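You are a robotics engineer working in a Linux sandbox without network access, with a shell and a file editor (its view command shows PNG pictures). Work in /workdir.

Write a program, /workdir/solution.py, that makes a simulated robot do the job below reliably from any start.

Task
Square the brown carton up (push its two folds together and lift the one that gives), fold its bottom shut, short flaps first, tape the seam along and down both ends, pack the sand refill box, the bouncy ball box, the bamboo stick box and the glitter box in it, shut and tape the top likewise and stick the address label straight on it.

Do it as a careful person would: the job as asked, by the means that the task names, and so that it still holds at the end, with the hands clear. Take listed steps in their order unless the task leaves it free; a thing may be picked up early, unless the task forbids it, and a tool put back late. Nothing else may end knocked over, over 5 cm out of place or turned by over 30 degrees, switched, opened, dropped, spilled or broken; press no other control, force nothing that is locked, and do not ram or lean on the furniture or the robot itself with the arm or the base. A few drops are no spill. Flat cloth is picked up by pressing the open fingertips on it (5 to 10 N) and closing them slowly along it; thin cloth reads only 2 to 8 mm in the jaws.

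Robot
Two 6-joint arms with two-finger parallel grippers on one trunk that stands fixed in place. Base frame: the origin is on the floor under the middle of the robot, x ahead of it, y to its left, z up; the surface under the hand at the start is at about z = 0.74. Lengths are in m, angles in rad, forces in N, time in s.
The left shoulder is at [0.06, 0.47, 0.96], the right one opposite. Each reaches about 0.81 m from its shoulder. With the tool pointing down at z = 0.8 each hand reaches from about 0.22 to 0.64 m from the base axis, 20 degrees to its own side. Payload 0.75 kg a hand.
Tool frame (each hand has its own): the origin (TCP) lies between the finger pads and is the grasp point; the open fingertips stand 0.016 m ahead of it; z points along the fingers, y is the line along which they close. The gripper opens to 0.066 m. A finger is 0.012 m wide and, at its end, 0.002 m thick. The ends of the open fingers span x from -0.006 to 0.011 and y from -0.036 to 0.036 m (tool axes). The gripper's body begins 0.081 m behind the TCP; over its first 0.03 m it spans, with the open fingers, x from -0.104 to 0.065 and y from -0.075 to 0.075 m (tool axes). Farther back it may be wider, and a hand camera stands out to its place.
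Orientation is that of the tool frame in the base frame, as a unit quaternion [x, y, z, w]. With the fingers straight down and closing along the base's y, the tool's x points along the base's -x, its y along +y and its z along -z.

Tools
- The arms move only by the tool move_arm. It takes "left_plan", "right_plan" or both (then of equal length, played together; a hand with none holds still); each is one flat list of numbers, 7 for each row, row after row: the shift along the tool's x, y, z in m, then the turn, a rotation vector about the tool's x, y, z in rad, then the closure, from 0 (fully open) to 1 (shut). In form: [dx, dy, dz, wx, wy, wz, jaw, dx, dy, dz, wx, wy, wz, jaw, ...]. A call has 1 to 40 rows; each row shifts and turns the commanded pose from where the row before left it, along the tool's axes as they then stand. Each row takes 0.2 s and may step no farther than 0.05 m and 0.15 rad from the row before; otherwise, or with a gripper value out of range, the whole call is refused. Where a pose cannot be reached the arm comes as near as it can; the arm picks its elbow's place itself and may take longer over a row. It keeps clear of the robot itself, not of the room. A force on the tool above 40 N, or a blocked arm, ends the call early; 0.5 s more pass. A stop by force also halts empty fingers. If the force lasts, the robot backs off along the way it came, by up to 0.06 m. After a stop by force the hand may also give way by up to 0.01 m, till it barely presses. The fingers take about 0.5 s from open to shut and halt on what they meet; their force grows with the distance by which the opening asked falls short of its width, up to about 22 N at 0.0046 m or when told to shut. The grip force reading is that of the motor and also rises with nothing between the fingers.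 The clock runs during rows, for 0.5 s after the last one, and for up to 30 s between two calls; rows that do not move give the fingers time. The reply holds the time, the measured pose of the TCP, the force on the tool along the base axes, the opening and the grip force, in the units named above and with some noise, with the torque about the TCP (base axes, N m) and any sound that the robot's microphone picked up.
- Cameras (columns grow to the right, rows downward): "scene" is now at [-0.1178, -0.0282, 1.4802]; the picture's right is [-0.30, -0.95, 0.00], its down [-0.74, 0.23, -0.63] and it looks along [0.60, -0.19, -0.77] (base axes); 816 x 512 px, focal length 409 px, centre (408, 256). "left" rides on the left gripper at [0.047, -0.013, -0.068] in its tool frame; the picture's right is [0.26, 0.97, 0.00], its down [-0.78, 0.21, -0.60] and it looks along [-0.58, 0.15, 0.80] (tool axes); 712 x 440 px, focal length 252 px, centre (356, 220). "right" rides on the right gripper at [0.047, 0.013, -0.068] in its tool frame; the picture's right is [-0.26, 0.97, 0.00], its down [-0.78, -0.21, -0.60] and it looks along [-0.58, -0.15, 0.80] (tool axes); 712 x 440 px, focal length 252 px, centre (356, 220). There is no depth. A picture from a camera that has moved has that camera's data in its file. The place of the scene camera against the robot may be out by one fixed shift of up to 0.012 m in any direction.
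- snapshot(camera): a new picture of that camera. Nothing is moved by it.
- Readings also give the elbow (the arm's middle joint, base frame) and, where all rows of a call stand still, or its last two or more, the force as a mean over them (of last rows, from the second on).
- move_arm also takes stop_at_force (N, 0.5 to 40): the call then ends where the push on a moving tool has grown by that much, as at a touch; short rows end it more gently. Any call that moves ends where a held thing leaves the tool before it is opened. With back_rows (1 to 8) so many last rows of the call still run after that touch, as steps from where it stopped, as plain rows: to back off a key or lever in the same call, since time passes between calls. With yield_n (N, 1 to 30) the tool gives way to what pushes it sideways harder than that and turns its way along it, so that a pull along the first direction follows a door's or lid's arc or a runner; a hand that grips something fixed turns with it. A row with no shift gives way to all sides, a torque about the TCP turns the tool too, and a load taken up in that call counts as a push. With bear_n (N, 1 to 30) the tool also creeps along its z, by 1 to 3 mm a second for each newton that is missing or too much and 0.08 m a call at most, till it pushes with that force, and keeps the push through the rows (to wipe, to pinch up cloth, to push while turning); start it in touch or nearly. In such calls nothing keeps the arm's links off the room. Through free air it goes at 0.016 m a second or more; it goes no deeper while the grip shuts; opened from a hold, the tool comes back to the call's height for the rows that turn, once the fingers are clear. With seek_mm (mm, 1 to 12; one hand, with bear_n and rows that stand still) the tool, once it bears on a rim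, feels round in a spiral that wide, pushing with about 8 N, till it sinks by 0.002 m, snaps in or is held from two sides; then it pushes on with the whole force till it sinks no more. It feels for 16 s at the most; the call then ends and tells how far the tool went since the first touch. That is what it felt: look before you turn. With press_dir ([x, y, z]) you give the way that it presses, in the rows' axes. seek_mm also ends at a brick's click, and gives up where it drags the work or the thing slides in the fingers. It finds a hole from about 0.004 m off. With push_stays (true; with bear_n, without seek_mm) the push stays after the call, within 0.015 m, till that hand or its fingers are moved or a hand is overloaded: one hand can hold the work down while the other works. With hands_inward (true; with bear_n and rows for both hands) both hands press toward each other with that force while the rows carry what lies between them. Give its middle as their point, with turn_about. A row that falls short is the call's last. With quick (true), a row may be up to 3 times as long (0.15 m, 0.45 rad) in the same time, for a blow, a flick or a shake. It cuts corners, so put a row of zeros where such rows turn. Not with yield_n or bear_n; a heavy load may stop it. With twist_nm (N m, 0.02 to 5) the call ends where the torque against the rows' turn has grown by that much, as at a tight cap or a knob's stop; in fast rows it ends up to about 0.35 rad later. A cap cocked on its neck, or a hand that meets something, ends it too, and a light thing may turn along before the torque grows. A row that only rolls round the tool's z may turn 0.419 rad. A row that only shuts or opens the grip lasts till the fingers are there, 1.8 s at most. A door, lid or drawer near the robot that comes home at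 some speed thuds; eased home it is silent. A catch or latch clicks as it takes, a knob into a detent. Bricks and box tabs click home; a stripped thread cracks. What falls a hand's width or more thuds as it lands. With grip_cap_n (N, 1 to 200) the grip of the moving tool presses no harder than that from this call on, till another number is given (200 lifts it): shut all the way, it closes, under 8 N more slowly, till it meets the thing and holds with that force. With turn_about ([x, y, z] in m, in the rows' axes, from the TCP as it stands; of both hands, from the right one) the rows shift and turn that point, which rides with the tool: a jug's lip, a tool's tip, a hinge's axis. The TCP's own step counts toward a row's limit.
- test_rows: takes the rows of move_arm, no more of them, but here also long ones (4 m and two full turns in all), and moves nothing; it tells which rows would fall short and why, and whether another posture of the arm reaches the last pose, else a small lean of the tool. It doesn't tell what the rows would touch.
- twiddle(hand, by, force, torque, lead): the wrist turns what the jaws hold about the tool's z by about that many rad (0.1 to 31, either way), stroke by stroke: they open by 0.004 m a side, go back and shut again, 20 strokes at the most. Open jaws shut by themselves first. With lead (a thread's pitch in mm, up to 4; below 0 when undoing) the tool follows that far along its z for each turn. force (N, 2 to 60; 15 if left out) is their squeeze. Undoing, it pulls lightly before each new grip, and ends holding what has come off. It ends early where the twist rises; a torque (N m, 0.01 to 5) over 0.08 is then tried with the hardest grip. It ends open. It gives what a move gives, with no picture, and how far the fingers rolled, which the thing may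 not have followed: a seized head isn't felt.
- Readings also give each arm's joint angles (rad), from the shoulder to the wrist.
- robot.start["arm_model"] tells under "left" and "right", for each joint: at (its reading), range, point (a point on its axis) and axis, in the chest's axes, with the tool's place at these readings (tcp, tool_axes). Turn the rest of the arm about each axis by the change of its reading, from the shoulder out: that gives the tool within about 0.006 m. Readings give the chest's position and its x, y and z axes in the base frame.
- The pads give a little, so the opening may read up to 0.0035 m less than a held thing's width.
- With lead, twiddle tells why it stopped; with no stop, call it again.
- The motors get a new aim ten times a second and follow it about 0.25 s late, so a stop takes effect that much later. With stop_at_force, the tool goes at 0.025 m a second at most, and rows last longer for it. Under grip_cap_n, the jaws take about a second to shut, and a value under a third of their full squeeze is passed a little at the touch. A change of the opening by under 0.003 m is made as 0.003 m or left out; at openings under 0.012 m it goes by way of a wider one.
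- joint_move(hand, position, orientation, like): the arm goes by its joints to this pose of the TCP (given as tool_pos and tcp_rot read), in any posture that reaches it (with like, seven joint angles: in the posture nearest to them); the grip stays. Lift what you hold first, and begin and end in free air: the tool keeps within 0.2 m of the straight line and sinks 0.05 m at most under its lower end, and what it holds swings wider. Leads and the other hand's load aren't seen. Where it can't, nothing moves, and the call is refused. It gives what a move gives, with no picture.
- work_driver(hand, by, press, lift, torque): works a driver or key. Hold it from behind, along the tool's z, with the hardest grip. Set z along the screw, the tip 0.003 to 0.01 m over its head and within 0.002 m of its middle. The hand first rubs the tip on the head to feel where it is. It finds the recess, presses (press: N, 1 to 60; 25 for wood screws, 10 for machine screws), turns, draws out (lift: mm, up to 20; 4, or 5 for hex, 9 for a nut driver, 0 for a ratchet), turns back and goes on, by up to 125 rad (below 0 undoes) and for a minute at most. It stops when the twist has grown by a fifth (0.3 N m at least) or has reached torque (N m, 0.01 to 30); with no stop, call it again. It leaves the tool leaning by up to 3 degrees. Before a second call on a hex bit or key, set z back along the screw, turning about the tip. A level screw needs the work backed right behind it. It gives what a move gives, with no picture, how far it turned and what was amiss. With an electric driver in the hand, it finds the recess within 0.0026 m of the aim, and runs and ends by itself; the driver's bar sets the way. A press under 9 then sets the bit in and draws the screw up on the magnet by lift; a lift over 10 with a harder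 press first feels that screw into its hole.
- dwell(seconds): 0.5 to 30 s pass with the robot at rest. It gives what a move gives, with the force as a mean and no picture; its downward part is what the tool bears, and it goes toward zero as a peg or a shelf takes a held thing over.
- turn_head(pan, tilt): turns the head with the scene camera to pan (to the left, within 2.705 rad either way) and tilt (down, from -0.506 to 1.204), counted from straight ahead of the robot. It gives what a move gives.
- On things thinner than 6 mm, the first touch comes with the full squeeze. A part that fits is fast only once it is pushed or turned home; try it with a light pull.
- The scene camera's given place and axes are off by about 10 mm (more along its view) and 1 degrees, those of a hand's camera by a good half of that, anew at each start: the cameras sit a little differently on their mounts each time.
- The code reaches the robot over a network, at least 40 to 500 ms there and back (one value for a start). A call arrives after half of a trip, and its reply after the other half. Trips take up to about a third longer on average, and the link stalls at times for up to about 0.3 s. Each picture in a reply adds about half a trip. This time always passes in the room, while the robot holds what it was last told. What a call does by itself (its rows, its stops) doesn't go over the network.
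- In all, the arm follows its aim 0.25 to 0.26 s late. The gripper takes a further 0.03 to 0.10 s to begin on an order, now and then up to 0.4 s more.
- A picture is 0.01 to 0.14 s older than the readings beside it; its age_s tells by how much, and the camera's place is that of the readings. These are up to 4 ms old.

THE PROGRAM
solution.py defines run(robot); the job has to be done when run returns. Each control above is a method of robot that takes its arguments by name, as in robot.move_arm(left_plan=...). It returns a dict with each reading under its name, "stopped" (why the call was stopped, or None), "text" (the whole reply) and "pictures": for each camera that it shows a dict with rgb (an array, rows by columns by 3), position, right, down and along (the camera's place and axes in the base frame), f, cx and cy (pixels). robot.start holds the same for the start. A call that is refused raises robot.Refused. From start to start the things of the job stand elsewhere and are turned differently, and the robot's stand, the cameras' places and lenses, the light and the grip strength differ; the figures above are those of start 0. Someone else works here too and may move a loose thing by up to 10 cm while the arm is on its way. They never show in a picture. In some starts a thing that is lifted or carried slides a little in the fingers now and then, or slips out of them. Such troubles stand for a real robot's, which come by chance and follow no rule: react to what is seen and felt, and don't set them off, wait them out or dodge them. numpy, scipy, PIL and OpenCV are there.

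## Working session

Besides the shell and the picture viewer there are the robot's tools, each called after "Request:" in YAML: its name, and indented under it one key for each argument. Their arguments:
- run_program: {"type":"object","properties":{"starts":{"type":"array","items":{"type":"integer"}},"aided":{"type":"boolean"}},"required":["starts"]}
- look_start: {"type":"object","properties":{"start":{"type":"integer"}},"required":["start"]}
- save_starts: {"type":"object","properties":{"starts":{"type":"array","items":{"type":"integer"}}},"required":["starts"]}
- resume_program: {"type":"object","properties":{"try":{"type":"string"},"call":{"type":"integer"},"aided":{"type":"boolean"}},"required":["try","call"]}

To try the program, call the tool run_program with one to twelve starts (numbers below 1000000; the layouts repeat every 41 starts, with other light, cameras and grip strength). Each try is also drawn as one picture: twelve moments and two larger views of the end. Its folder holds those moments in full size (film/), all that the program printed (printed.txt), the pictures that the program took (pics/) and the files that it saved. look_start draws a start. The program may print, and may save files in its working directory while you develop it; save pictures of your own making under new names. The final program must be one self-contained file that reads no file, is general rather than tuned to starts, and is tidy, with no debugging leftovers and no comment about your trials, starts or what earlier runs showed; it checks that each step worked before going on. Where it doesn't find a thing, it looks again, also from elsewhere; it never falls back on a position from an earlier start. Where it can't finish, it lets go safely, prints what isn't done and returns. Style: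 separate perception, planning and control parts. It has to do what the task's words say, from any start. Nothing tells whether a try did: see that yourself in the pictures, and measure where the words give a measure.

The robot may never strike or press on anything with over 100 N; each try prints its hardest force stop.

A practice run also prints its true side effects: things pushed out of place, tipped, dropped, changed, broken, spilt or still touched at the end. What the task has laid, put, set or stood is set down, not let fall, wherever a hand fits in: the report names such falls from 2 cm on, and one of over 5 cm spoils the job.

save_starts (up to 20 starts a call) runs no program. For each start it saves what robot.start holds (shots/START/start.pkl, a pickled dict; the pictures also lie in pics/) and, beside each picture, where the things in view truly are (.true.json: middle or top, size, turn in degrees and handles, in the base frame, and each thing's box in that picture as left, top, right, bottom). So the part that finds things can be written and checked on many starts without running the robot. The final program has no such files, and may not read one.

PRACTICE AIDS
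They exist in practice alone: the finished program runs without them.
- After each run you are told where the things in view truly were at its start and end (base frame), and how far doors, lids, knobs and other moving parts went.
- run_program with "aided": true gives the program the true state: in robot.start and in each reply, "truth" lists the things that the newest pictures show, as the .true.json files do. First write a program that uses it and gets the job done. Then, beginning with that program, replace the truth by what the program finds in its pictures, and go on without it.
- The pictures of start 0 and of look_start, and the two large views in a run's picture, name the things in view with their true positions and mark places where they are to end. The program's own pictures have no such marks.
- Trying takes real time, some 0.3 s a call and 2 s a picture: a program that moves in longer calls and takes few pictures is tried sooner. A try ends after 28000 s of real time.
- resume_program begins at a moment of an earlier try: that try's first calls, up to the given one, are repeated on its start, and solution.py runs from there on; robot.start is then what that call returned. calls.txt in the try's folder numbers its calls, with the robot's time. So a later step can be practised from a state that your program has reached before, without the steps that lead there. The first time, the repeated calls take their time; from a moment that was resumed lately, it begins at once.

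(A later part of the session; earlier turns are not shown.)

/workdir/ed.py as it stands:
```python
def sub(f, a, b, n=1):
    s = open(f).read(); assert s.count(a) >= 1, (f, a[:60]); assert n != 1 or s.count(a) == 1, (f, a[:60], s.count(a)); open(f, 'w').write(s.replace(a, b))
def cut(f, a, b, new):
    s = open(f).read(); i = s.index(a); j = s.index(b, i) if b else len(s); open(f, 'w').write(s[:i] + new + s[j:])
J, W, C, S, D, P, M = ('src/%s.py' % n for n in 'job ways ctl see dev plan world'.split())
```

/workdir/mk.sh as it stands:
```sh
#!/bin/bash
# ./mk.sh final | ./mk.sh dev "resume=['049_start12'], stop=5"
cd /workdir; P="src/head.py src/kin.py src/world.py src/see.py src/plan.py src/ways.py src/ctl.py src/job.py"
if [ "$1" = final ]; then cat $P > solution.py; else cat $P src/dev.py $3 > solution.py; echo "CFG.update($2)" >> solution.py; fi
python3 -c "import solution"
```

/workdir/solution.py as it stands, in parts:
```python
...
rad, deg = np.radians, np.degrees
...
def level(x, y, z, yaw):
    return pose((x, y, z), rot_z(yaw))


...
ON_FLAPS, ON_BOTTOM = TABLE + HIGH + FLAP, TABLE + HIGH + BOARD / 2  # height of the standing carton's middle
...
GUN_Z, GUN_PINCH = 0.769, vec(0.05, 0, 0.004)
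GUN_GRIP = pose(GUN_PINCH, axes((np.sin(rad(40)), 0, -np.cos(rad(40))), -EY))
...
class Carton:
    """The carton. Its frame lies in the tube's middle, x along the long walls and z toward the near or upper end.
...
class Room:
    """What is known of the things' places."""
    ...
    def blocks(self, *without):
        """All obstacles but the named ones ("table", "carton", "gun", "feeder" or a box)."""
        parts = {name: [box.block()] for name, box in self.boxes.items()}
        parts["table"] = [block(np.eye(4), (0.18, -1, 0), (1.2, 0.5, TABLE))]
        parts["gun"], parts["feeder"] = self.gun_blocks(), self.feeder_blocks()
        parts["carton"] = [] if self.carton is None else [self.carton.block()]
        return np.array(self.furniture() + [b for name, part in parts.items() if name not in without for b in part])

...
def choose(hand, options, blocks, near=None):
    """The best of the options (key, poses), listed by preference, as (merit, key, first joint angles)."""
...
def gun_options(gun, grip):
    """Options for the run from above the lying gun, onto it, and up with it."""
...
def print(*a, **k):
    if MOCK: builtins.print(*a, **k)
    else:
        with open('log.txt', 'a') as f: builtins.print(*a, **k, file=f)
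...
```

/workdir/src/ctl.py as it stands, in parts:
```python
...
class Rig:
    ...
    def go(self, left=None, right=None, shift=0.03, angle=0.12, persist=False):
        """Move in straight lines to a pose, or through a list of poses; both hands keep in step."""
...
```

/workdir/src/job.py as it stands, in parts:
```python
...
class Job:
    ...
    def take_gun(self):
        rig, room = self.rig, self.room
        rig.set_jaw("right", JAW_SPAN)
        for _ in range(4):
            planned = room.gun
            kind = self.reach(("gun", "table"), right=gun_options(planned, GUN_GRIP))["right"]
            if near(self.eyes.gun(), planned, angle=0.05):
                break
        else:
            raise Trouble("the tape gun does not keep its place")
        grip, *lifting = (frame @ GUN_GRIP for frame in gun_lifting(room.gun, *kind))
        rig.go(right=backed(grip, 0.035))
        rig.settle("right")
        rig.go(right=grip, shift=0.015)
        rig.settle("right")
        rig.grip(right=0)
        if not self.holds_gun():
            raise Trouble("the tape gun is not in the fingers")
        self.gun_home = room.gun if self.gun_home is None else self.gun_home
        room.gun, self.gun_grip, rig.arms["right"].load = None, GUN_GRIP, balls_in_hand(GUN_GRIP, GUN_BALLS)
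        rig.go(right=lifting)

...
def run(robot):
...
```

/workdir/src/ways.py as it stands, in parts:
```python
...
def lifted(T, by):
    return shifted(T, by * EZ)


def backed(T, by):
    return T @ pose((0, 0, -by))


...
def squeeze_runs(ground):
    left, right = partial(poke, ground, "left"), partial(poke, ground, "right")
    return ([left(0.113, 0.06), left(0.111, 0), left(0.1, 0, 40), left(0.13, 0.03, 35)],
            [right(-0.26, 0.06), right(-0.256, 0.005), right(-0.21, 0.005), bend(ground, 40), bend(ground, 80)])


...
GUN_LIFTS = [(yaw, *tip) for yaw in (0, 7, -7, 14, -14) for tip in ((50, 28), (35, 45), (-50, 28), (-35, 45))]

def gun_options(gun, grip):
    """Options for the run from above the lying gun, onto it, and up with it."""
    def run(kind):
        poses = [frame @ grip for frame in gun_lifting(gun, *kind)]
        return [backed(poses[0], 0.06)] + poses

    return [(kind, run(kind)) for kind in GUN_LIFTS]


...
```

```bash
cd /workdir && cat > g3.py <<'E'
from solution import *
from builtins import print
room=Room(); room.leaflet_front=0.66; room.carton=Carton(level(0.37,-0.12,ON_FLAPS,rad(130))); B=room.blocks('gun','table')
def c(m): return ' .123456789#'[0 if m<=-0.25 else 1 if m<0.1 else 1+int(m*10)]
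for x in (0.30,0.32,0.35,0.38,0.41,0.44,0.47):
    print(x,'|'.join(''.join(c(choose('right',gun_options(level(x,y,GUN_Z,rad(a)),GUN_GRIP),B)[0]) for a in range(-30,31,5)) for y in (-0.33,-0.4,-0.47,-0.54,-0.6,-0.66)))
E
timeout 500 python3 g3.py; python3 mock.py 17 -v | head -12
```

```text
0.3 41.       .14|41.       .14|41.       .14|41.       .14|41        .14|4       .37##
0.32 76631  ...69#|#9631  .1369#|#9631   1369#|#9631   1369#|#962    1369#|9.131  .49#9#
0.35 8565413. 4889|####9988#####|####99899####|####88899####|#98898899####|798#98899####
0.38 5331.    6898|####9#8998#9#|####9#89#####|#9898#9######|98#9#########|8#9##########
0.41 25634...  69#|#######68#9##|###9#898#9###|#89#98#9#####|898#9########|78#9#########
0.44 436311.    8#|####9#8769##9|##9#89798#9##|9##9798#9####|#968#9#######|768#9########
0.47 988#88865  7#|9####9#858#9#|##89#858#9###|89#858#9#####|#8668#9######|6369#########
## 0 look round: t0 call 0 pics 0 real 0
## 1 make room: t3 call 1 pics 0 real 0
## 2 square the carton up: t88 call 57 pics 0 real 0
!! UNREACHABLE left call 67 row 0 [ 0.434 -0.043  0.733] [-0.01 -0.28 -0.96]
!! TROUBLE t101 square the carton up the left hand cannot reach [ 0.44 -0.04  0.74] ['squeeze:2002', 'go:1679', 'solve:1591']
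!! UNREACHABLE left call 68 row 0 [ 0.434 -0.043  0.733] [-0.01 -0.28 -0.96]
!! UNREACHABLE left call 68 row 1 [ 0.434 -0.043  0.733] [-0.01 -0.28 -0.96]
!! UNREACHABLE left call 82 row 0 [ 0.434 -0.043  0.734] [-0.01 -0.28 -0.96]
!! TROUBLE t125 square the carton up the left hand cannot reach [ 0.44 -0.04  0.74] ['squeeze:2002', 'go:1679', 'solve:1591']
!! UNREACHABLE left call 83 row 0 [ 0.434 -0.043  0.734] [-0.01 -0.28 -0.96]
!! UNREACHABLE left call 83 row 1 [ 0.434 -0.043  0.734] [-0.01 -0.28 -0.96]
!! UNREACHABLE left call 97 row 0 [ 0.434 -0.043  0.734] [-0.01 -0.28 -0.96]
```

```bash
cd /workdir && python3 - <<'E'
from ed import *
sub(W, "left(0.111, 0), left(0.1, 0, 40)", "left(0.111, -0.01), left(0.09, -0.012), left(0.1, -0.005, 40)")
sub(W, '''        return [backed(poses[0], 0.06)] + poses

    return [(kind, run(kind)) for kind in GUN_LIFTS]''', '''        return [over_gun(poses[0], 0.045)] + poses

    return [(kind, run(kind)) for kind in GUN_LIFTS]''')
sub(W, '''def gun_options(''', '''def over_gun(grip, by):
    return lifted(backed(grip, 0.35 * by), 0.73 * by)


def gun_options(''')
sub(J, "rig.go(right=backed(grip, 0.035))", "rig.go(right=over_gun(grip, 0.032))")
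E
./mk.sh dev "watch=500"; timeout 500 python3 g3.py; python3 mock.py 17 20
```

```text
0.3 8#8531.1.24##|##8531.1358#8|8#8531.1358#8|8#8531.1358#8|8#72.1.1358#8|323531.147###
0.32 #8989761..8#9|##987777###9#|##9878989#9##|#9#777789#9##|#87877789#9##|879877789#9##
0.35 8565413. 4778|####998999#9#|######8######|#9##99#######|8789#########|8#9##########
0.38 533..    467#|####9#89898#9|###9987899###|9#8998#9#####|#88#9########|68#9#########
0.41 865352..  579|#######468#9#|##9#89798#9##|89#8798#9####|#868#9#######|569##9#######
0.44 878967612  79|#####9#757#8#|###9#858#9###|#8#758#9#####|#7569##9#####|547#9########
0.47 998988978  7#|9##9#89637#8#|#9#8974798#9#|#8#74698#9###|#8458#9######|6369#########
17 t 700 12:low merit {'left': 0.34, 'right': 0.76} | 15:low merit {'left': 0.39, 'right': 1.0}
20 t 708 1:low merit {'right': 0.36} | 1:nudged right [-30 0] | 12:low merit {'left': 0.34, 'right': 0.76} | 15:low merit {'left': 0.39, 'right': 1.0}
```

```bash
cd /workdir && ./mk.sh dev "rescue=True,watch=2700"
```

```text
(no output)
```

Request:
run_program:
  starts: [0,1,2,3,4,6,7,8,9,10]
  aided: true

```text
start 0: the program ran to its end; ended at 381 s after 236 calls; force stops 0; side effects: order sand is still touched; order sticks is still touched; order balls is still touched; order glitter is still touched; picture: runs/061_start0/film.png
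truly, at the start (base frame, m): brown carton middle [0.472, -0.15, 0.742], turned -95.0 degrees; sand refill box middle [0.314, 0.079, 0.758], turned 177.0 degrees; brown carton inside top [0.428, -0.147, 0.813], turned -95.0 degrees; bouncy ball box middle [0.431, 0.139, 0.757], turned 160.0 degrees; bamboo stick box middle [0.293, -0.119, 0.755], turned 155.0 degrees; glitter box middle [0.464, 0.027, 0.756], turned -107.0 degrees; address label middle [0.57, 0.09, 0.815], turned -80.0 degrees; brown carton left bottom flap middle [0.392, -0.113, 0.748], turned to 0.0 degrees (shut 90.0, open 0.0); brown carton front bottom flap middle [0.386, -0.143, 0.742], turned to 0.0 degrees (shut 90.0, open 0.0); label feeder middle [0.596, 0.095, 0.777], turned -80.0 degrees; brown carton back bottom flap middle [0.374, -0.283, 0.751], turned to 0.0 degrees (shut 90.0, open 0.0); brown carton left wall middle [0.474, -0.12, 0.748], turned to 2.0 degrees (shut 90.0, open 0.0); brown carton back wall middle [0.46, -0.29, 0.751], turned to 178.0 degrees (shut 90.0, open 0.0); brown carton left top flap middle [0.557, -0.127, 0.748], turned to 0.0 degrees (shut 90.0, open 0.0); brown carton front top flap middle [0.558, -0.157, 0.742], turned to 0.0 degrees (shut 90.0, open 0.0); brown carton back top flap middle [0.546, -0.297, 0.751], turned to 0.0 degrees (shut 90.0, open 0.0)
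truly, at the end (base frame, m): brown carton middle [0.382, -0.139, 0.861], turned 1.0 degrees; sand refill box middle [-0.017, -0.056, 0.851], turned 90.0 degrees; brown carton inside top [0.381, -0.067, 0.906], turned 1.0 degrees; bouncy ball box middle [-0.017, 0.035, 0.85], turned -90.0 degrees; bamboo stick box middle [0.084, -0.054, 0.848], turned -90.0 degrees; glitter box middle [0.083, 0.034, 0.849], turned 90.0 degrees; address label middle [0.57, 0.09, 0.815], turned -80.0 degrees; brown carton front bottom flap middle [0.382, -0.14, 0.948], turned to -1.1 degrees (shut 90.0, open 0.0); brown carton left bottom flap middle [0.317, -0.07, 0.915], turned to 78.9 degrees (shut 90.0, open 0.0); red tape gun middle [0.454, -0.495, 0.769], turned 11.0 degrees; brown carton left wall middle [0.282, -0.069, 0.861], turned to 87.5 degrees (shut 90.0, open 0.0); brown carton right bottom flap middle [0.45, -0.064, 0.91], turned to 87.8 degrees (shut 90.0, open 0.0); brown carton front top flap middle [0.382, -0.139, 0.775], turned to -0.2 degrees (shut 90.0, open 0.0); brown carton back bottom flap middle [0.385, -0.011, 0.944], turned to 26.9 degrees (shut 90.0, open 0.0); brown carton right wall middle [0.485, -0.065, 0.861], turned to 87.5 degrees (shut 90.0, open 0.0); brown carton left top flap middle [0.282, -0.069, 0.779], turned to -0.0 degrees (shut 90.0, open 0.0)
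truly, parts that move: brown carton left bottom flap turns from 90 (shut) to 0 (open) degrees: 0 at the start, 0 to 124.6 on the way, 78.9 at the end; brown carton front bottom flap turns from 90 (shut) to 0 (open) degrees: 0 at the start, -12.3 to 0.2 on the way, -1.1 at the end; brown carton back bottom flap turns from 90 (shut) to 0 (open) degrees: 0 at the start, -4.1 to 56.8 on the way, 26.9 at the end; brown carton left wall turns from 90 (shut) to 0 (open) degrees: 2 at the start, 2 to 135 on the way, 87.5 at the end; brown carton back wall turns from 90 (shut) to 0 (open) degrees: 178 at the start, 45 to 178 on the way, 92.5 at the end; brown carton left top flap turns from 90 (shut) to 0 (open) degrees: 0 at the start, 0 to 0 on the way, -0 at the end; brown carton front top flap turns from 90 (shut) to 0 (open) degrees: 0 at the start, -4.9 to 3.4 on the way, -0.2 at the end; brown carton back top flap turns from 90 (shut) to 0 (open) degrees: 0 at the start, 0 to 1.2 on the way, 1.2 at the end

start 1: the program ran to its end; ended at 504 s after 311 calls; force stops 0; side effects: order sand is still touched; order sticks is still touched; order balls is still touched; order glitter is still touched; picture: runs/061_start1/film.png
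truly, at the start (base frame, m): brown carton middle [0.392, -0.042, 0.742], turned 16.0 degrees; sand refill box middle [0.378, 0.294, 0.758], turned -153.0 degrees; brown carton inside top [0.405, -0.085, 0.813], turned 16.0 degrees; bouncy ball box middle [0.498, 0.274, 0.757], turned 30.0 degrees; bamboo stick box middle [0.333, 0.202, 0.755], turned -85.0 degrees; glitter box middle [0.5, 0.183, 0.756], turned -91.0 degrees; address label middle [0.611, 0.226, 0.815], turned -83.0 degrees; brown carton left wall middle [0.363, -0.051, 0.748], turned to 2.0 degrees (shut 90.0, open 0.0); brown carton left bottom flap middle [0.386, -0.13, 0.748], turned to 0.0 degrees (shut 90.0, open 0.0); brown carton left top flap middle [0.341, 0.029, 0.748], turned to 0.0 degrees (shut 90.0, open 0.0); brown carton front bottom flap middle [0.416, -0.125, 0.742], turned to 0.0 degrees (shut 90.0, open 0.0); brown carton front top flap middle [0.369, 0.041, 0.742], turned to 0.0 degrees (shut 90.0, open 0.0); brown carton back wall middle [0.527, -0.004, 0.751], turned to 178.0 degrees (shut 90.0, open 0.0); brown carton back bottom flap middle [0.551, -0.087, 0.751], turned to 0.0 degrees (shut 90.0, open 0.0); brown carton back top flap middle [0.503, 0.079, 0.751], turned to 0.0 degrees (shut 90.0, open 0.0); label feeder middle [0.637, 0.229, 0.777], turned -83.0 degrees
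truly, at the end (base frame, m): brown carton middle [0.41, -0.092, 0.861], turned -41.0 degrees; sand refill box middle [-0.02, -0.053, 0.851], turned 90.0 degrees; bouncy ball box middle [-0.018, 0.037, 0.85], turned 90.0 degrees; bamboo stick box middle [0.081, -0.053, 0.848], turned -89.0 degrees; glitter box middle [0.078, 0.039, 0.849], turned 91.0 degrees; address label middle [0.611, 0.226, 0.815], turned -83.0 degrees; red tape gun middle [0.472, -0.375, 0.769], turned -18.0 degrees; yellow face cloth middle [0.511, -0.625, 0.755], its own corners [[0.469, -0.623, 0.742], [0.468, -0.734, 0.745], [0.561, -0.734, 0.743], [0.6, -0.589, 0.743]], 47% lying open; brown carton front bottom flap middle [0.418, -0.083, 0.946], turned to 18.9 degrees (shut 90.0, open 0.0); brown carton right bottom flap middle [0.509, -0.082, 0.91], turned to 86.7 degrees (shut 90.0, open 0.0); brown carton right wall middle [0.535, -0.106, 0.861], turned to 88.8 degrees (shut 90.0, open 0.0); brown carton front top flap middle [0.41, -0.093, 0.775], turned to -0.9 degrees (shut 90.0, open 0.0)
truly, parts that move: brown carton left wall turns from 90 (shut) to 0 (open) degrees: 2 at the start, 2 to 135 on the way, 88.8 at the end; brown carton left bottom flap turns from 90 (shut) to 0 (open) degrees: 0 at the start, 0 to 122.7 on the way, 84 at the end; brown carton left top flap turns from 90 (shut) to 0 (open) degrees: 0 at the start, 0 to 0 on the way, 0 at the end; brown carton front bottom flap turns from 90 (shut) to 0 (open) degrees: 0 at the start, -2.8 to 42.2 on the way, 18.9 at the end; brown carton front top flap turns from 90 (shut) to 0 (open) degrees: 0 at the start, -3 to 2.3 on the way, -0.9 at the end; brown carton back wall turns from 90 (shut) to 0 (open) degrees: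 178 at the start, 45 to 178 on the way, 91.2 at the end; brown carton back bottom flap turns from 90 (shut) to 0 (open) degrees: 0 at the start, 0 to 68 on the way, 37.6 at the end; brown carton back top flap turns from 90 (shut) to 0 (open) degrees: 0 at the start, -0.3 to 1.3 on the way, 1.3 at the end

start 2: the program ran to its end; ended at 299 s after 193 calls; force stops 0; side effects: order sand is still touched; order sticks is still touched; order balls is still touched; order glitter is still touched; picture: runs/061_start2/film.png
truly, at the start (base frame, m): brown carton middle [0.412, -0.105, 0.742], turned -88.0 degrees; sand refill box middle [0.318, 0.062, 0.758], turned -174.0 degrees; brown carton inside top [0.367, -0.106, 0.813], turned -88.0 degrees; bouncy ball box middle [0.434, 0.172, 0.757], turned -14.0 degrees; bamboo stick box middle [0.302, 0.164, 0.755], turned -118.0 degrees; glitter box middle [0.577, -0.014, 0.756], turned 128.0 degrees; address label middle [0.59, 0.136, 0.815], turned -58.0 degrees; brown carton left bottom flap middle [0.328, -0.078, 0.748], turned to 0.0 degrees (shut 90.0, open 0.0); brown carton front bottom flap middle [0.325, -0.108, 0.742], turned to 0.0 degrees (shut 90.0, open 0.0); brown carton back bottom flap middle [0.331, -0.248, 0.751], turned to 0.0 degrees (shut 90.0, open 0.0); brown carton left wall middle [0.41, -0.074, 0.748], turned to 2.0 degrees (shut 90.0, open 0.0); brown carton back wall middle [0.418, -0.244, 0.751], turned to 178.0 degrees (shut 90.0, open 0.0); brown carton left top flap middle [0.493, -0.071, 0.748], turned to 0.0 degrees (shut 90.0, open 0.0); label feeder middle [0.612, 0.149, 0.777], turned -58.0 degrees; brown carton front top flap middle [0.498,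 -0.101, 0.742], turned to 0.0 degrees (shut 90.0, open 0.0); brown carton back top flap middle [0.504, -0.241, 0.751], turned to 0.0 degrees (shut 90.0, open 0.0)
truly, at the end (base frame, m): brown carton middle [0.394, -0.13, 0.861], turned -19.0 degrees; sand refill box middle [-0.022, -0.054, 0.851], turned 90.0 degrees; brown carton inside top [0.417, -0.062, 0.906], turned -19.0 degrees; bouncy ball box middle [-0.023, 0.034, 0.85], turned 90.0 degrees; bamboo stick box middle [0.077, -0.057, 0.848], turned 90.0 degrees; glitter box middle [0.079, 0.037, 0.849], turned -91.0 degrees; address label middle [0.59, 0.136, 0.815], turned -58.0 degrees; brown carton front bottom flap middle [0.394, -0.13, 0.948], turned to 0.2 degrees (shut 90.0, open 0.0); brown carton left bottom flap middle [0.342, -0.04, 0.944], turned to -0.0 degrees (shut 90.0, open 0.0); red tape gun middle [0.444, -0.443, 0.769], turned 6.0 degrees; brown carton right bottom flap middle [0.534, -0.107, 0.944], turned to -0.0 degrees (shut 90.0, open 0.0); brown carton front top flap middle [0.395, -0.13, 0.775], turned to 0.7 degrees (shut 90.0, open 0.0); brown carton left wall middle [0.342, -0.04, 0.861], turned to 70.3 degrees (shut 90.0, open 0.0); brown carton right wall middle [0.535, -0.106, 0.861], turned to 70.3 degrees (shut 90.0, open 0.0); brown carton back bottom flap middle [0.482, -0.017, 0.948], turned to 0.0 degrees (shut 90.0, open 0.0); brown carton left top flap middle [0.342, -0.04, 0.779], turned to 0.3 degrees (shut 90.0, open 0.0)
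truly, parts that move: brown carton left bottom flap turns from 90 (shut) to 0 (open) degrees: 0 at the start, 0 to 0 on the way, -0 at the end; brown carton front bottom flap turns from 90 (shut) to 0 (open) degrees: 0 at the start, 0 to 0.2 on the way, 0.2 at the end; brown carton back bottom flap turns from 90 (shut) to 0 (open) degrees: 0 at the start, 0 to 0 on the way, 0 at the end; brown carton left wall turns from 90 (shut) to 0 (open) degrees: 2 at the start, 2 to 135 on the way, 70.3 at the end; brown carton back wall turns from 90 (shut) to 0 (open) degrees: 178 at the start, 45 to 178 on the way, 109.7 at the end; brown carton left top flap turns from 90 (shut) to 0 (open) degrees: 0 at the start, 0 to 0.3 on the way, 0.3 at the end; brown carton front top flap turns from 90 (shut) to 0 (open) degrees: 0 at the start, 0 to 1.1 on the way, 0.7 at the end; brown carton back top flap turns from 90 (shut) to 0 (open) degrees: 0 at the start, 0 to 0.1 on the way, 0.1 at the end

start 3: the program ran to its end; ended at 1091 s after 645 calls; force stops 0; side effects: none; picture: runs/061_start3/film.png
truly, at the start (base frame, m): brown carton middle [0.465, -0.118, 0.742], turned -118.0 degrees; sand refill box middle [0.334, 0.191, 0.758], turned -73.0 degrees; brown carton inside top [0.426, -0.096, 0.813], turned -118.0 degrees; bouncy ball box middle [0.458, 0.201, 0.757], turned -157.0 degrees; bamboo stick box middle [0.327, 0.046, 0.755], turned 81.0 degrees; glitter box middle [0.479, 0.1, 0.756], turned 173.0 degrees; address label middle [0.617, 0.138, 0.815], turned -96.0 degrees; brown carton back bottom flap middle [0.323, -0.2, 0.751], turned to 0.0 degrees (shut 90.0, open 0.0); brown carton front bottom flap middle [0.389, -0.077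, 0.742], turned to 0.0 degrees (shut 90.0, open 0.0); brown carton left bottom flap middle [0.407, -0.052, 0.748], turned to 0.0 degrees (shut 90.0, open 0.0); brown carton back wall middle [0.399, -0.241, 0.751], turned to 178.0 degrees (shut 90.0, open 0.0); label feeder middle [0.643, 0.135, 0.777], turned -96.0 degrees; brown carton left wall middle [0.48, -0.091, 0.748], turned to 2.0 degrees (shut 90.0, open 0.0); brown carton left top flap middle [0.552, -0.13, 0.748], turned to 0.0 degrees (shut 90.0, open 0.0); brown carton back top flap middle [0.475, -0.282, 0.751], turned to 0.0 degrees (shut 90.0, open 0.0); brown carton front top flap middle [0.541, -0.158, 0.742], turned to 0.0 degrees (shut 90.0, open 0.0)
truly, at the end (base frame, m): brown carton middle [0.433, -0.067, 0.792], turned -52.0 degrees; glitter box middle [0.4, -0.146, 0.797], turned 38.0 degrees; address label middle [0.617, 0.138, 0.815], turned -96.0 degrees; red tape gun middle [0.507, -0.437, 0.769], turned -24.0 degrees; yellow face cloth middle [0.511, -0.725, 0.755], its own corners [[0.469, -0.723, 0.742], [0.468, -0.834, 0.745], [0.561, -0.834, 0.743], [0.6, -0.689, 0.743]], 47% lying open; brown carton right top flap middle [0.416, -0.163, 0.841], turned to 86.5 degrees (shut 90.0, open 0.0); brown carton right wall middle [0.438, -0.191, 0.792], turned to 89.8 degrees (shut 90.0, open 0.0)
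truly, parts that move: brown carton back bottom flap turns from 90 (shut) to 0 (open) degrees: 0 at the start, -0.4 to 90.3 on the way, 89.9 at the end; brown carton front bottom flap turns from 90 (shut) to 0 (open) degrees: 0 at the start, -2.6 to 90.3 on the way, 89.9 at the end; brown carton left bottom flap turns from 90 (shut) to 0 (open) degrees: 0 at the start, 0 to 125.2 on the way, 89.7 at the end; brown carton back wall turns from 90 (shut) to 0 (open) degrees: 178 at the start, 45 to 178 on the way, 90.2 at the end; brown carton left wall turns from 90 (shut) to 0 (open) degrees: 2 at the start, 2 to 135 on the way, 89.8 at the end; brown carton left top flap turns from 90 (shut) to 0 (open) degrees: 0 at the start, 0 to 110.3 on the way, 86.3 at the end; brown carton back top flap turns from 90 (shut) to 0 (open) degrees: 0 at the start, -39.7 to 85.2 on the way, 47.1 at the end; brown carton front top flap turns from 90 (shut) to 0 (open) degrees: 0 at the start, -53.7 to 67.1 on the way, 37.8 at the end

start 4: the program ran to its end; ended at 1101 s after 606 calls; force stops 1, the hardest at 42 N; side effects: none; picture: runs/061_start4/film.png
truly, at the start (base frame, m): brown carton middle [0.392, -0.168, 0.742], turned -101.0 degrees; sand refill box middle [0.477, 0.022, 0.758], turned 1.0 degrees; brown carton inside top [0.348, -0.159, 0.813], turned -101.0 degrees; bouncy ball box middle [0.354, 0.134, 0.757], turned -152.0 degrees; bamboo stick box middle [0.383, 0.006, 0.755], turned -83.0 degrees; glitter box middle [0.613, -0.169, 0.756], turned -64.0 degrees; address label middle [0.627, 0.107, 0.815], turned -113.0 degrees; brown carton left wall middle [0.398, -0.139, 0.748], turned to 2.0 degrees (shut 90.0, open 0.0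); brown carton back wall middle [0.365, -0.305, 0.751], turned to 178.0 degrees (shut 90.0, open 0.0); brown carton left bottom flap middle [0.317, -0.123, 0.748], turned to 0.0 degrees (shut 90.0, open 0.0); brown carton front bottom flap middle [0.308, -0.151, 0.742], turned to 0.0 degrees (shut 90.0, open 0.0); brown carton back bottom flap middle [0.28, -0.289, 0.751], turned to 0.0 degrees (shut 90.0, open 0.0); brown carton left top flap middle [0.479, -0.155, 0.748], turned to 0.0 degrees (shut 90.0, open 0.0); brown carton front top flap middle [0.477, -0.185, 0.742], turned to 0.0 degrees (shut 90.0, open 0.0); brown carton back top flap middle [0.45, -0.322, 0.751], turned to 0.0 degrees (shut 90.0, open 0.0); label feeder middle [0.651, 0.097, 0.777], turned -113.0 degrees
truly, at the end (base frame, m): brown carton middle [0.437, -0.066, 0.792], turned -49.0 degrees; glitter box middle [0.413, -0.147, 0.797], turned 40.0 degrees; address label middle [0.627, 0.107, 0.815], turned -113.0 degrees; red tape gun middle [0.482, -0.563, 0.77], turned -42.0 degrees; yellow face cloth middle [0.511, -0.774, 0.754], its own corners [[0.469, -0.773, 0.742], [0.468, -0.884, 0.745], [0.561, -0.884, 0.743], [0.601, -0.739, 0.743]], 47% lying open
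truly, parts that move: brown carton left wall turns from 90 (shut) to 0 (open) degrees: 2 at the start, 2 to 135 on the way, 89.4 at the end; brown carton back wall turns from 90 (shut) to 0 (open) degrees: 178 at the start, 45 to 178 on the way, 90.6 at the end; brown carton left bottom flap turns from 90 (shut) to 0 (open) degrees: 0 at the start, 0 to 125.1 on the way, 89.7 at the end; brown carton front bottom flap turns from 90 (shut) to 0 (open) degrees: 0 at the start, -2.3 to 90.3 on the way, 89.9 at the end; brown carton back bottom flap turns from 90 (shut) to 0 (open) degrees: 0 at the start, -1 to 90.4 on the way, 89.9 at the end; brown carton left top flap turns from 90 (shut) to 0 (open) degrees: 0 at the start, 0 to 110.4 on the way, 86.2 at the end; brown carton front top flap turns from 90 (shut) to 0 (open) degrees: 0 at the start, -54.5 to 66.9 on the way, 37.7 at the end; brown carton back top flap turns from 90 (shut) to 0 (open) degrees: 0 at the start, -34.8 to 87.7 on the way, 48.6 at the end

start 6: the program ran to its end; ended at 354 s after 198 calls; force stops 0; side effects: order sand is still touched; order sticks is still touched; order balls is still touched; order glitter is still touched; picture: runs/061_start6/film.png
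truly, at the start (base frame, m): brown carton middle [0.508, -0.162, 0.742], turned -88.0 degrees; sand refill box middle [0.405, 0.146, 0.758], turned -143.0 degrees; brown carton inside top [0.463, -0.163, 0.813], turned -88.0 degrees; bouncy ball box middle [0.545, 0.09, 0.757], turned -88.0 degrees; bamboo stick box middle [0.374, -0.023, 0.755], turned -46.0 degrees; glitter box middle [0.51, 0.006, 0.756], turned -175.0 degrees; address label middle [0.641, 0.109, 0.815], turned -92.0 degrees; brown carton left bottom flap middle [0.425, -0.134, 0.748], turned to 0.0 degrees (shut 90.0, open 0.0); brown carton front bottom flap middle [0.422, -0.164, 0.742], turned to 0.0 degrees (shut 90.0, open 0.0); brown carton left wall middle [0.507, -0.132, 0.748], turned to 2.0 degrees (shut 90.0, open 0.0); brown carton back bottom flap middle [0.425, -0.304, 0.751], turned to 0.0 degrees (shut 90.0, open 0.0); brown carton back wall middle [0.512, -0.302, 0.751], turned to 178.0 degrees (shut 90.0, open 0.0); brown carton left top flap middle [0.59, -0.13, 0.748], turned to 0.0 degrees (shut 90.0, open 0.0); brown carton front top flap middle [0.594, -0.16, 0.742], turned to 0.0 degrees (shut 90.0, open 0.0); brown carton back top flap middle [0.598, -0.3, 0.751], turned to 0.0 degrees (shut 90.0, open 0.0); label feeder middle [0.667, 0.108, 0.777], turned -92.0 degrees
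truly, at the end (base frame, m): brown carton middle [0.355, -0.196, 0.861], turned 0.0 degrees; sand refill box middle [-0.013, -0.059, 0.851], turned 90.0 degrees; brown carton inside top [0.355, -0.124, 0.906], turned 0.0 degrees; bouncy ball box middle [0.085, -0.059, 0.85], turned -90.0 degrees; bamboo stick box middle [-0.012, 0.037, 0.848], turned -89.0 degrees; glitter box middle [0.087, 0.032, 0.849], turned -90.0 degrees; address label middle [0.641, 0.109, 0.815], turned -92.0 degrees; brown carton front bottom flap middle [0.355, -0.196, 0.948], turned to 0.3 degrees (shut 90.0, open 0.0); brown carton left bottom flap middle [0.277, -0.128, 0.944], turned to -0.0 degrees (shut 90.0, open 0.0); brown carton right bottom flap middle [0.481, -0.129, 0.944], turned to 0.0 degrees (shut 90.0, open 0.0); brown carton left wall middle [0.277, -0.128, 0.861], turned to 69.6 degrees (shut 90.0, open 0.0); brown carton back bottom flap middle [0.403, -0.061, 0.948], turned to 0.0 degrees (shut 90.0, open 0.0); brown carton front top flap middle [0.355, -0.195, 0.775], turned to 1.0 degrees (shut 90.0, open 0.0); brown carton right wall middle [0.481, -0.128, 0.861], turned to 69.6 degrees (shut 90.0, open 0.0); brown carton left top flap middle [0.277, -0.128, 0.779], turned to 0.6 degrees (shut 90.0, open 0.0); brown carton back wall middle [0.403, -0.061, 0.861], turned to 110.4 degrees (shut 90.0, open 0.0)
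truly, parts that move: brown carton left bottom flap turns from 90 (shut) to 0 (open) degrees: 0 at the start, 0 to 0 on the way, -0 at the end; brown carton front bottom flap turns from 90 (shut) to 0 (open) degrees: 0 at the start, 0 to 0.3 on the way, 0.3 at the end; brown carton left wall turns from 90 (shut) to 0 (open) degrees: 2 at the start, 2 to 135 on the way, 69.6 at the end; brown carton back bottom flap turns from 90 (shut) to 0 (open) degrees: 0 at the start, 0 to 0 on the way, 0 at the end; brown carton back wall turns from 90 (shut) to 0 (open) degrees: 178 at the start, 45 to 178 on the way, 110.4 at the end; brown carton left top flap turns from 90 (shut) to 0 (open) degrees: 0 at the start, 0 to 0.6 on the way, 0.6 at the end; brown carton front top flap turns from 90 (shut) to 0 (open) degrees: 0 at the start, 0 to 1.4 on the way, 1 at the end; brown carton back top flap turns from 90 (shut) to 0 (open) degrees: 0 at the start, -0.1 to 0.1 on the way, 0.1 at the end

start 7: the program ran to its end; ended at 163 s after 97 calls; force stops 0; side effects: order sticks is still touched; order balls is still touched; order glitter is still touched; picture: runs/061_start7/film.png
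truly, at the start (base frame, m): brown carton middle [0.414, -0.139, 0.742], turned -73.0 degrees; sand refill box middle [0.34, 0.21, 0.758], turned -100.0 degrees; brown carton inside top [0.371, -0.152, 0.813], turned -73.0 degrees; bouncy ball box middle [0.451, 0.21, 0.757], turned 15.0 degrees; bamboo stick box middle [0.344, 0.036, 0.755], turned -107.0 degrees; glitter box middle [0.508, 0.102, 0.756], turned -149.0 degrees; address label middle [0.63, 0.12, 0.815], turned -74.0 degrees; brown carton left bottom flap middle [0.326, -0.134, 0.748], turned to 0.0 degrees (shut 90.0, open 0.0); brown carton front bottom flap middle [0.331, -0.164, 0.742], turned to 0.0 degrees (shut 90.0, open 0.0); brown carton left wall middle [0.405, -0.11, 0.748], turned to 2.0 degrees (shut 90.0, open 0.0); brown carton back bottom flap middle [0.371, -0.298, 0.751], turned to 0.0 degrees (shut 90.0, open 0.0); label feeder middle [0.655, 0.127, 0.777], turned -74.0 degrees; brown carton back wall middle [0.454, -0.273, 0.751], turned to 178.0 degrees (shut 90.0, open 0.0); brown carton left top flap middle [0.484, -0.086, 0.748], turned to 0.0 degrees (shut 90.0, open 0.0); brown carton front top flap middle [0.496, -0.114, 0.742], turned to 0.0 degrees (shut 90.0, open 0.0); brown carton back top flap middle [0.537, -0.248, 0.751], turned to 0.0 degrees (shut 90.0, open 0.0)
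truly, at the end (base frame, m): brown carton middle [0.414, -0.139, 0.742], turned -73.0 degrees; sand refill box middle [0.312, 0.121, 0.758], turned -100.0 degrees; brown carton inside top [0.371, -0.152, 0.813], turned -73.0 degrees; bouncy ball box middle [-0.018, 0.035, 0.85], turned 90.0 degrees; bamboo stick box middle [-0.02, -0.055, 0.848], turned -90.0 degrees; glitter box middle [0.082, -0.056, 0.849], turned 90.0 degrees; address label middle [0.63, 0.12, 0.815], turned -74.0 degrees; red tape gun middle [0.491, -0.485, 0.769], turned -19.0 degrees; yellow face cloth middle [0.511, -0.724, 0.755], its own corners [[0.469, -0.723, 0.742], [0.468, -0.834, 0.745], [0.561, -0.834, 0.743], [0.6, -0.688, 0.743]], 47% lying open; brown carton back bottom flap middle [0.371, -0.298, 0.751], turned to 0.0 degrees (shut 90.0, open 0.0)
truly, parts that move: brown carton left bottom flap turns from 90 (shut) to 0 (open) degrees: 0 at the start, 0 to 0 on the way, 0 at the end; brown carton front bottom flap turns from 90 (shut) to 0 (open) degrees: 0 at the start, 0 to 0 on the way, 0 at the end; brown carton left wall turns from 90 (shut) to 0 (open) degrees: 2 at the start, 2 to 2 on the way, 2 at the end; brown carton back bottom flap turns from 90 (shut) to 0 (open) degrees: 0 at the start, 0 to 0 on the way, 0 at the end; brown carton back wall turns from 90 (shut) to 0 (open) degrees: 178 at the start, 178 to 178 on the way, 178 at the end; brown carton left top flap turns from 90 (shut) to 0 (open) degrees: 0 at the start, 0 to 0 on the way, 0 at the end; brown carton front top flap turns from 90 (shut) to 0 (open) degrees: 0 at the start, 0 to 0 on the way, 0 at the end; brown carton back top flap turns from 90 (shut) to 0 (open) degrees: 0 at the start, 0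 to 0 on the way, 0 at the end

start 8: the program ran to its end; ended at 280 s after 193 calls; force stops 0; side effects: order carton front bottom is still touched; order sand is still touched; order sticks is still touched; order balls is still touched; order glitter is still touched; picture: runs/061_start8/film.png
truly, at the start (base frame, m): brown carton middle [0.318, -0.297, 0.742], turned -97.0 degrees; sand refill box middle [0.298, 0.033, 0.758], turned -78.0 degrees; brown carton inside top [0.273, -0.291, 0.813], turned -97.0 degrees; bouncy ball box middle [0.427, -0.006, 0.757], turned -13.0 degrees; bamboo stick box middle [0.33, -0.124, 0.755], turned 115.0 degrees; glitter box middle [0.431, -0.127, 0.756], turned -60.0 degrees; address label middle [0.532, -0.019, 0.815], turned -89.0 degrees; brown carton back top flap middle [0.385, -0.447, 0.751], turned to 0.0 degrees (shut 90.0, open 0.0); brown carton back wall middle [0.3, -0.436, 0.751], turned to 178.0 degrees (shut 90.0, open 0.0); brown carton front top flap middle [0.403, -0.308, 0.742], turned to 0.0 degrees (shut 90.0, open 0.0); brown carton left top flap middle [0.403, -0.278, 0.748], turned to 0.0 degrees (shut 90.0, open 0.0); brown carton left wall middle [0.322, -0.267, 0.748], turned to 2.0 degrees (shut 90.0, open 0.0); brown carton back bottom flap middle [0.214, -0.425, 0.751], turned to 0.0 degrees (shut 90.0, open 0.0); brown carton front bottom flap middle [0.232, -0.286, 0.742], turned to 0.0 degrees (shut 90.0, open 0.0); brown carton left bottom flap middle [0.24, -0.256, 0.748], turned to 0.0 degrees (shut 90.0, open 0.0); label feeder middle [0.558, -0.018, 0.777], turned -89.0 degrees
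truly, at the end (base frame, m): brown carton middle [0.311, -0.17, 0.789], turned -45.0 degrees; sand refill box middle [-0.017, -0.058, 0.851], turned 90.0 degrees; brown carton inside top [0.303, -0.178, 0.873], turned -45.0 degrees; bouncy ball box middle [0.081, 0.032, 0.85], turned 89.0 degrees; bamboo stick box middle [0.081, -0.06, 0.848], turned 89.0 degrees; glitter box middle [-0.015, 0.028, 0.849], turned -90.0 degrees; address label middle [0.532, -0.019, 0.815], turned -89.0 degrees; brown carton back bottom flap middle [0.3, -0.187, 0.955], turned to 0.0 degrees (shut 90.0, open 0.0); brown carton right bottom flap middle [0.353, -0.275, 0.888], turned to 0.0 degrees (shut 90.0, open 0.0); brown carton back wall middle [0.356, -0.131, 0.92], turned to 91.7 degrees (shut 90.0, open 0.0); brown carton right wall middle [0.406, -0.222, 0.854], turned to 88.3 degrees (shut 90.0, open 0.0); brown carton left bottom flap middle [0.208, -0.132, 0.888], turned to -0.0 degrees (shut 90.0, open 0.0); brown carton front bottom flap middle [0.256, -0.225, 0.826], turned to 1.8 degrees (shut 90.0, open 0.0); brown carton back top flap middle [0.412, -0.075, 0.885], turned to -1.2 degrees (shut 90.0, open 0.0); brown carton left wall middle [0.261, -0.078, 0.854], turned to 88.3 degrees (shut 90.0, open 0.0); brown carton right top flap middle [0.459, -0.169, 0.82], turned to 0.0 degrees (shut 90.0, open 0.0)
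truly, parts that move: brown carton back top flap turns from 90 (shut) to 0 (open) degrees: 0 at the start, -1.3 to 0 on the way, -1.2 at the end; brown carton back wall turns from 90 (shut) to 0 (open) degrees: 178 at the start, 45 to 178 on the way, 91.7 at the end; brown carton front top flap turns from 90 (shut) to 0 (open) degrees: 0 at the start, 0 to 8.1 on the way, 2.5 at the end; brown carton left top flap turns from 90 (shut) to 0 (open) degrees: 0 at the start, 0 to 0.4 on the way, 0.4 at the end; brown carton left wall turns from 90 (shut) to 0 (open) degrees: 2 at the start, 2 to 135 on the way, 88.3 at the end; brown carton back bottom flap turns from 90 (shut) to 0 (open) degrees: 0 at the start, 0 to 0 on the way, 0 at the end; brown carton front bottom flap turns from 90 (shut) to 0 (open) degrees: 0 at the start, 0 to 1.8 on the way, 1.8 at the end; brown carton left bottom flap turns from 90 (shut) to 0 (open) degrees: 0 at the start, 0 to 0 on the way, -0 at the end

start 9: the program ran to its end; ended at 317 s after 210 calls; force stops 0; side effects: order sand is still touched; order sticks is still touched; order balls is still touched; order glitter is still touched; picture: runs/061_start9/film.png
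truly, at the start (base frame, m): brown carton middle [0.427, -0.214, 0.742], turned -87.0 degrees; sand refill box middle [0.324, 0.079, 0.758], turned 62.0 degrees; brown carton inside top [0.382, -0.216, 0.813], turned -87.0 degrees; bouncy ball box middle [0.476, 0.055, 0.757], turned -156.0 degrees; bamboo stick box middle [0.352, -0.017, 0.755], turned -86.0 degrees; glitter box middle [0.529, -0.057, 0.756], turned -83.0 degrees; address label middle [0.575, 0.072, 0.815], turned -83.0 degrees; brown carton back bottom flap middle [0.347, -0.357, 0.751], turned to 0.0 degrees (shut 90.0, open 0.0); brown carton back wall middle [0.433, -0.353, 0.751], turned to 178.0 degrees (shut 90.0, open 0.0); brown carton front bottom flap middle [0.34, -0.217, 0.742], turned to 0.0 degrees (shut 90.0, open 0.0); brown carton left bottom flap middle [0.343, -0.187, 0.748], turned to 0.0 degrees (shut 90.0, open 0.0); brown carton left wall middle [0.425, -0.184, 0.748], turned to 2.0 degrees (shut 90.0, open 0.0); brown carton back top flap middle [0.519, -0.35, 0.751], turned to 0.0 degrees (shut 90.0, open 0.0); brown carton front top flap middle [0.513, -0.21, 0.742], turned to 0.0 degrees (shut 90.0, open 0.0); brown carton left top flap middle [0.508, -0.18, 0.748], turned to 0.0 degrees (shut 90.0, open 0.0); label feeder middle [0.601, 0.075, 0.777], turned -83.0 degrees
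truly, at the end (base frame, m): brown carton middle [0.406, -0.122, 0.861], turned -19.0 degrees; sand refill box middle [-0.012, -0.061, 0.851], turned -89.0 degrees; brown carton inside top [0.43, -0.054, 0.906], turned -19.0 degrees; bouncy ball box middle [0.088, 0.031, 0.85], turned 91.0 degrees; bamboo stick box middle [-0.018, 0.032, 0.848], turned 91.0 degrees; glitter box middle [0.081, -0.056, 0.849], turned 91.0 degrees; address label middle [0.575, 0.072, 0.815], turned -83.0 degrees; brown carton front bottom flap middle [0.406, -0.122, 0.948], turned to 0.2 degrees (shut 90.0, open 0.0); brown carton left bottom flap middle [0.355, -0.032, 0.944], turned to -0.0 degrees (shut 90.0, open 0.0); brown carton right bottom flap middle [0.547, -0.1, 0.944], turned to 0.0 degrees (shut 90.0, open 0.0); brown carton front top flap middle [0.406, -0.122, 0.775], turned to 0.2 degrees (shut 90.0, open 0.0); brown carton left wall middle [0.355, -0.032, 0.861], turned to 70.3 degrees (shut 90.0, open 0.0); brown carton right wall middle [0.547, -0.1, 0.861], turned to 70.3 degrees (shut 90.0, open 0.0); brown carton back bottom flap middle [0.496, -0.01, 0.948], turned to 0.0 degrees (shut 90.0, open 0.0); red tape gun middle [0.473, -0.587, 0.769], turned 3.0 degrees; brown carton left top flap middle [0.355, -0.032, 0.779], turned to 0.0 degrees (shut 90.0, open 0.0)
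truly, parts that move: brown carton back bottom flap turns from 90 (shut) to 0 (open) degrees: 0 at the start, 0 to 0 on the way, 0 at the end; brown carton back wall turns from 90 (shut) to 0 (open) degrees: 178 at the start, 45 to 178 on the way, 109.7 at the end; brown carton front bottom flap turns from 90 (shut) to 0 (open) degrees: 0 at the start, 0 to 0.2 on the way, 0.2 at the end; brown carton left bottom flap turns from 90 (shut) to 0 (open) degrees: 0 at the start, 0 to 0 on the way, -0 at the end; brown carton left wall turns from 90 (shut) to 0 (open) degrees: 2 at the start, 2 to 135 on the way, 70.3 at the end; brown carton back top flap turns from 90 (shut) to 0 (open) degrees: 0 at the start, -0.3 to 0 on the way, -0.2 at the end; brown carton front top flap turns from 90 (shut) to 0 (open) degrees: 0 at the start, 0 to 0.8 on the way, 0.2 at the end; brown carton left top flap turns from 90 (shut) to 0 (open) degrees: 0 at the start, 0 to 0 on the way, 0 at the end

start 10: the program ran to its end; ended at 333 s after 193 calls; force stops 0; side effects: order sand is still touched; order sticks is still touched; order balls is still touched; order glitter is still touched; picture: runs/061_start10/film.png
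truly, at the start (base frame, m): sand refill box middle [0.327, 0.162, 0.758], turned 3.0 degrees; brown carton inside top [0.448, -0.141, 0.813], turned -107.0 degrees; bouncy ball box middle [0.437, 0.146, 0.757], turned 90.0 degrees; bamboo stick box middle [0.381, 0.035, 0.755], turned 144.0 degrees; glitter box middle [0.542, 0.095, 0.756], turned 154.0 degrees; address label middle [0.647, 0.15, 0.815], turned -75.0 degrees; brown carton left bottom flap middle [0.42, -0.101, 0.748], turned to 0.0 degrees (shut 90.0, open 0.0); brown carton front bottom flap middle [0.408, -0.129, 0.742], turned to 0.0 degrees (shut 90.0, open 0.0); brown carton back bottom flap middle [0.366, -0.263, 0.751], turned to 0.0 degrees (shut 90.0, open 0.0); brown carton left wall middle [0.499, -0.126, 0.748], turned to 2.0 degrees (shut 90.0, open 0.0); brown carton back wall middle [0.449, -0.288, 0.751], turned to 178.0 degrees (shut 90.0, open 0.0); label feeder middle [0.673, 0.157, 0.777], turned -75.0 degrees
truly, at the end (base frame, m): brown carton middle [0.407, -0.129, 0.861], turned -19.0 degrees; sand refill box middle [-0.016, -0.054, 0.851], turned -91.0 degrees; brown carton inside top [0.43, -0.061, 0.906], turned -19.0 degrees; bouncy ball box middle [-0.016, 0.036, 0.85], turned -91.0 degrees; bamboo stick box middle [0.083, -0.055, 0.848], turned 90.0 degrees; glitter box middle [0.081, 0.033, 0.849], turned -90.0 degrees; address label middle [0.647, 0.15, 0.815], turned -75.0 degrees; brown carton front bottom flap middle [0.407, -0.129, 0.948], turned to 0.3 degrees (shut 90.0, open 0.0); brown carton left bottom flap middle [0.355, -0.039, 0.944], turned to -0.0 degrees (shut 90.0, open 0.0); brown carton right bottom flap middle [0.547, -0.106, 0.944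], turned to 0.0 degrees (shut 90.0, open 0.0); brown carton front top flap middle [0.407, -0.129, 0.775], turned to 0.4 degrees (shut 90.0, open 0.0); brown carton left wall middle [0.355, -0.039, 0.861], turned to 70.3 degrees (shut 90.0, open 0.0); brown carton right wall middle [0.547, -0.105, 0.861], turned to 70.3 degrees (shut 90.0, open 0.0); red tape gun middle [0.535, -0.487, 0.769], turned -3.0 degrees; brown carton back bottom flap middle [0.495, -0.016, 0.948], turned to 0.0 degrees (shut 90.0, open 0.0); brown carton left top flap middle [0.355, -0.039, 0.779], turned to -0.0 degrees (shut 90.0, open 0.0)
truly, parts that move: brown carton left bottom flap turns from 90 (shut) to 0 (open) degrees: 0 at the start, 0 to 0 on the way, -0 at the end; brown carton front bottom flap turns from 90 (shut) to 0 (open) degrees: 0 at the start, 0 to 0.3 on the way, 0.3 at the end; brown carton back bottom flap turns from 90 (shut) to 0 (open) degrees: 0 at the start, 0 to 0 on the way, 0 at the end; brown carton left wall turns from 90 (shut) to 0 (open) degrees: 2 at the start, 2 to 135 on the way, 70.3 at the end; brown carton back wall turns from 90 (shut) to 0 (open) degrees: 178 at the start, 45 to 178 on the way, 109.7 at the end; brown carton back top flap turns from 90 (shut) to 0 (open) degrees: 0 at the start, 0 to 0 on the way, 0 at the end; brown carton left top flap turns from 90 (shut) to 0 (open) degrees: 0 at the start, 0 to 0 on the way, -0 at the end; brown carton front top flap turns from 90 (shut) to 0 (open) degrees: 0 at the start, 0 to 0.4 on the way, 0.4 at the end
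```

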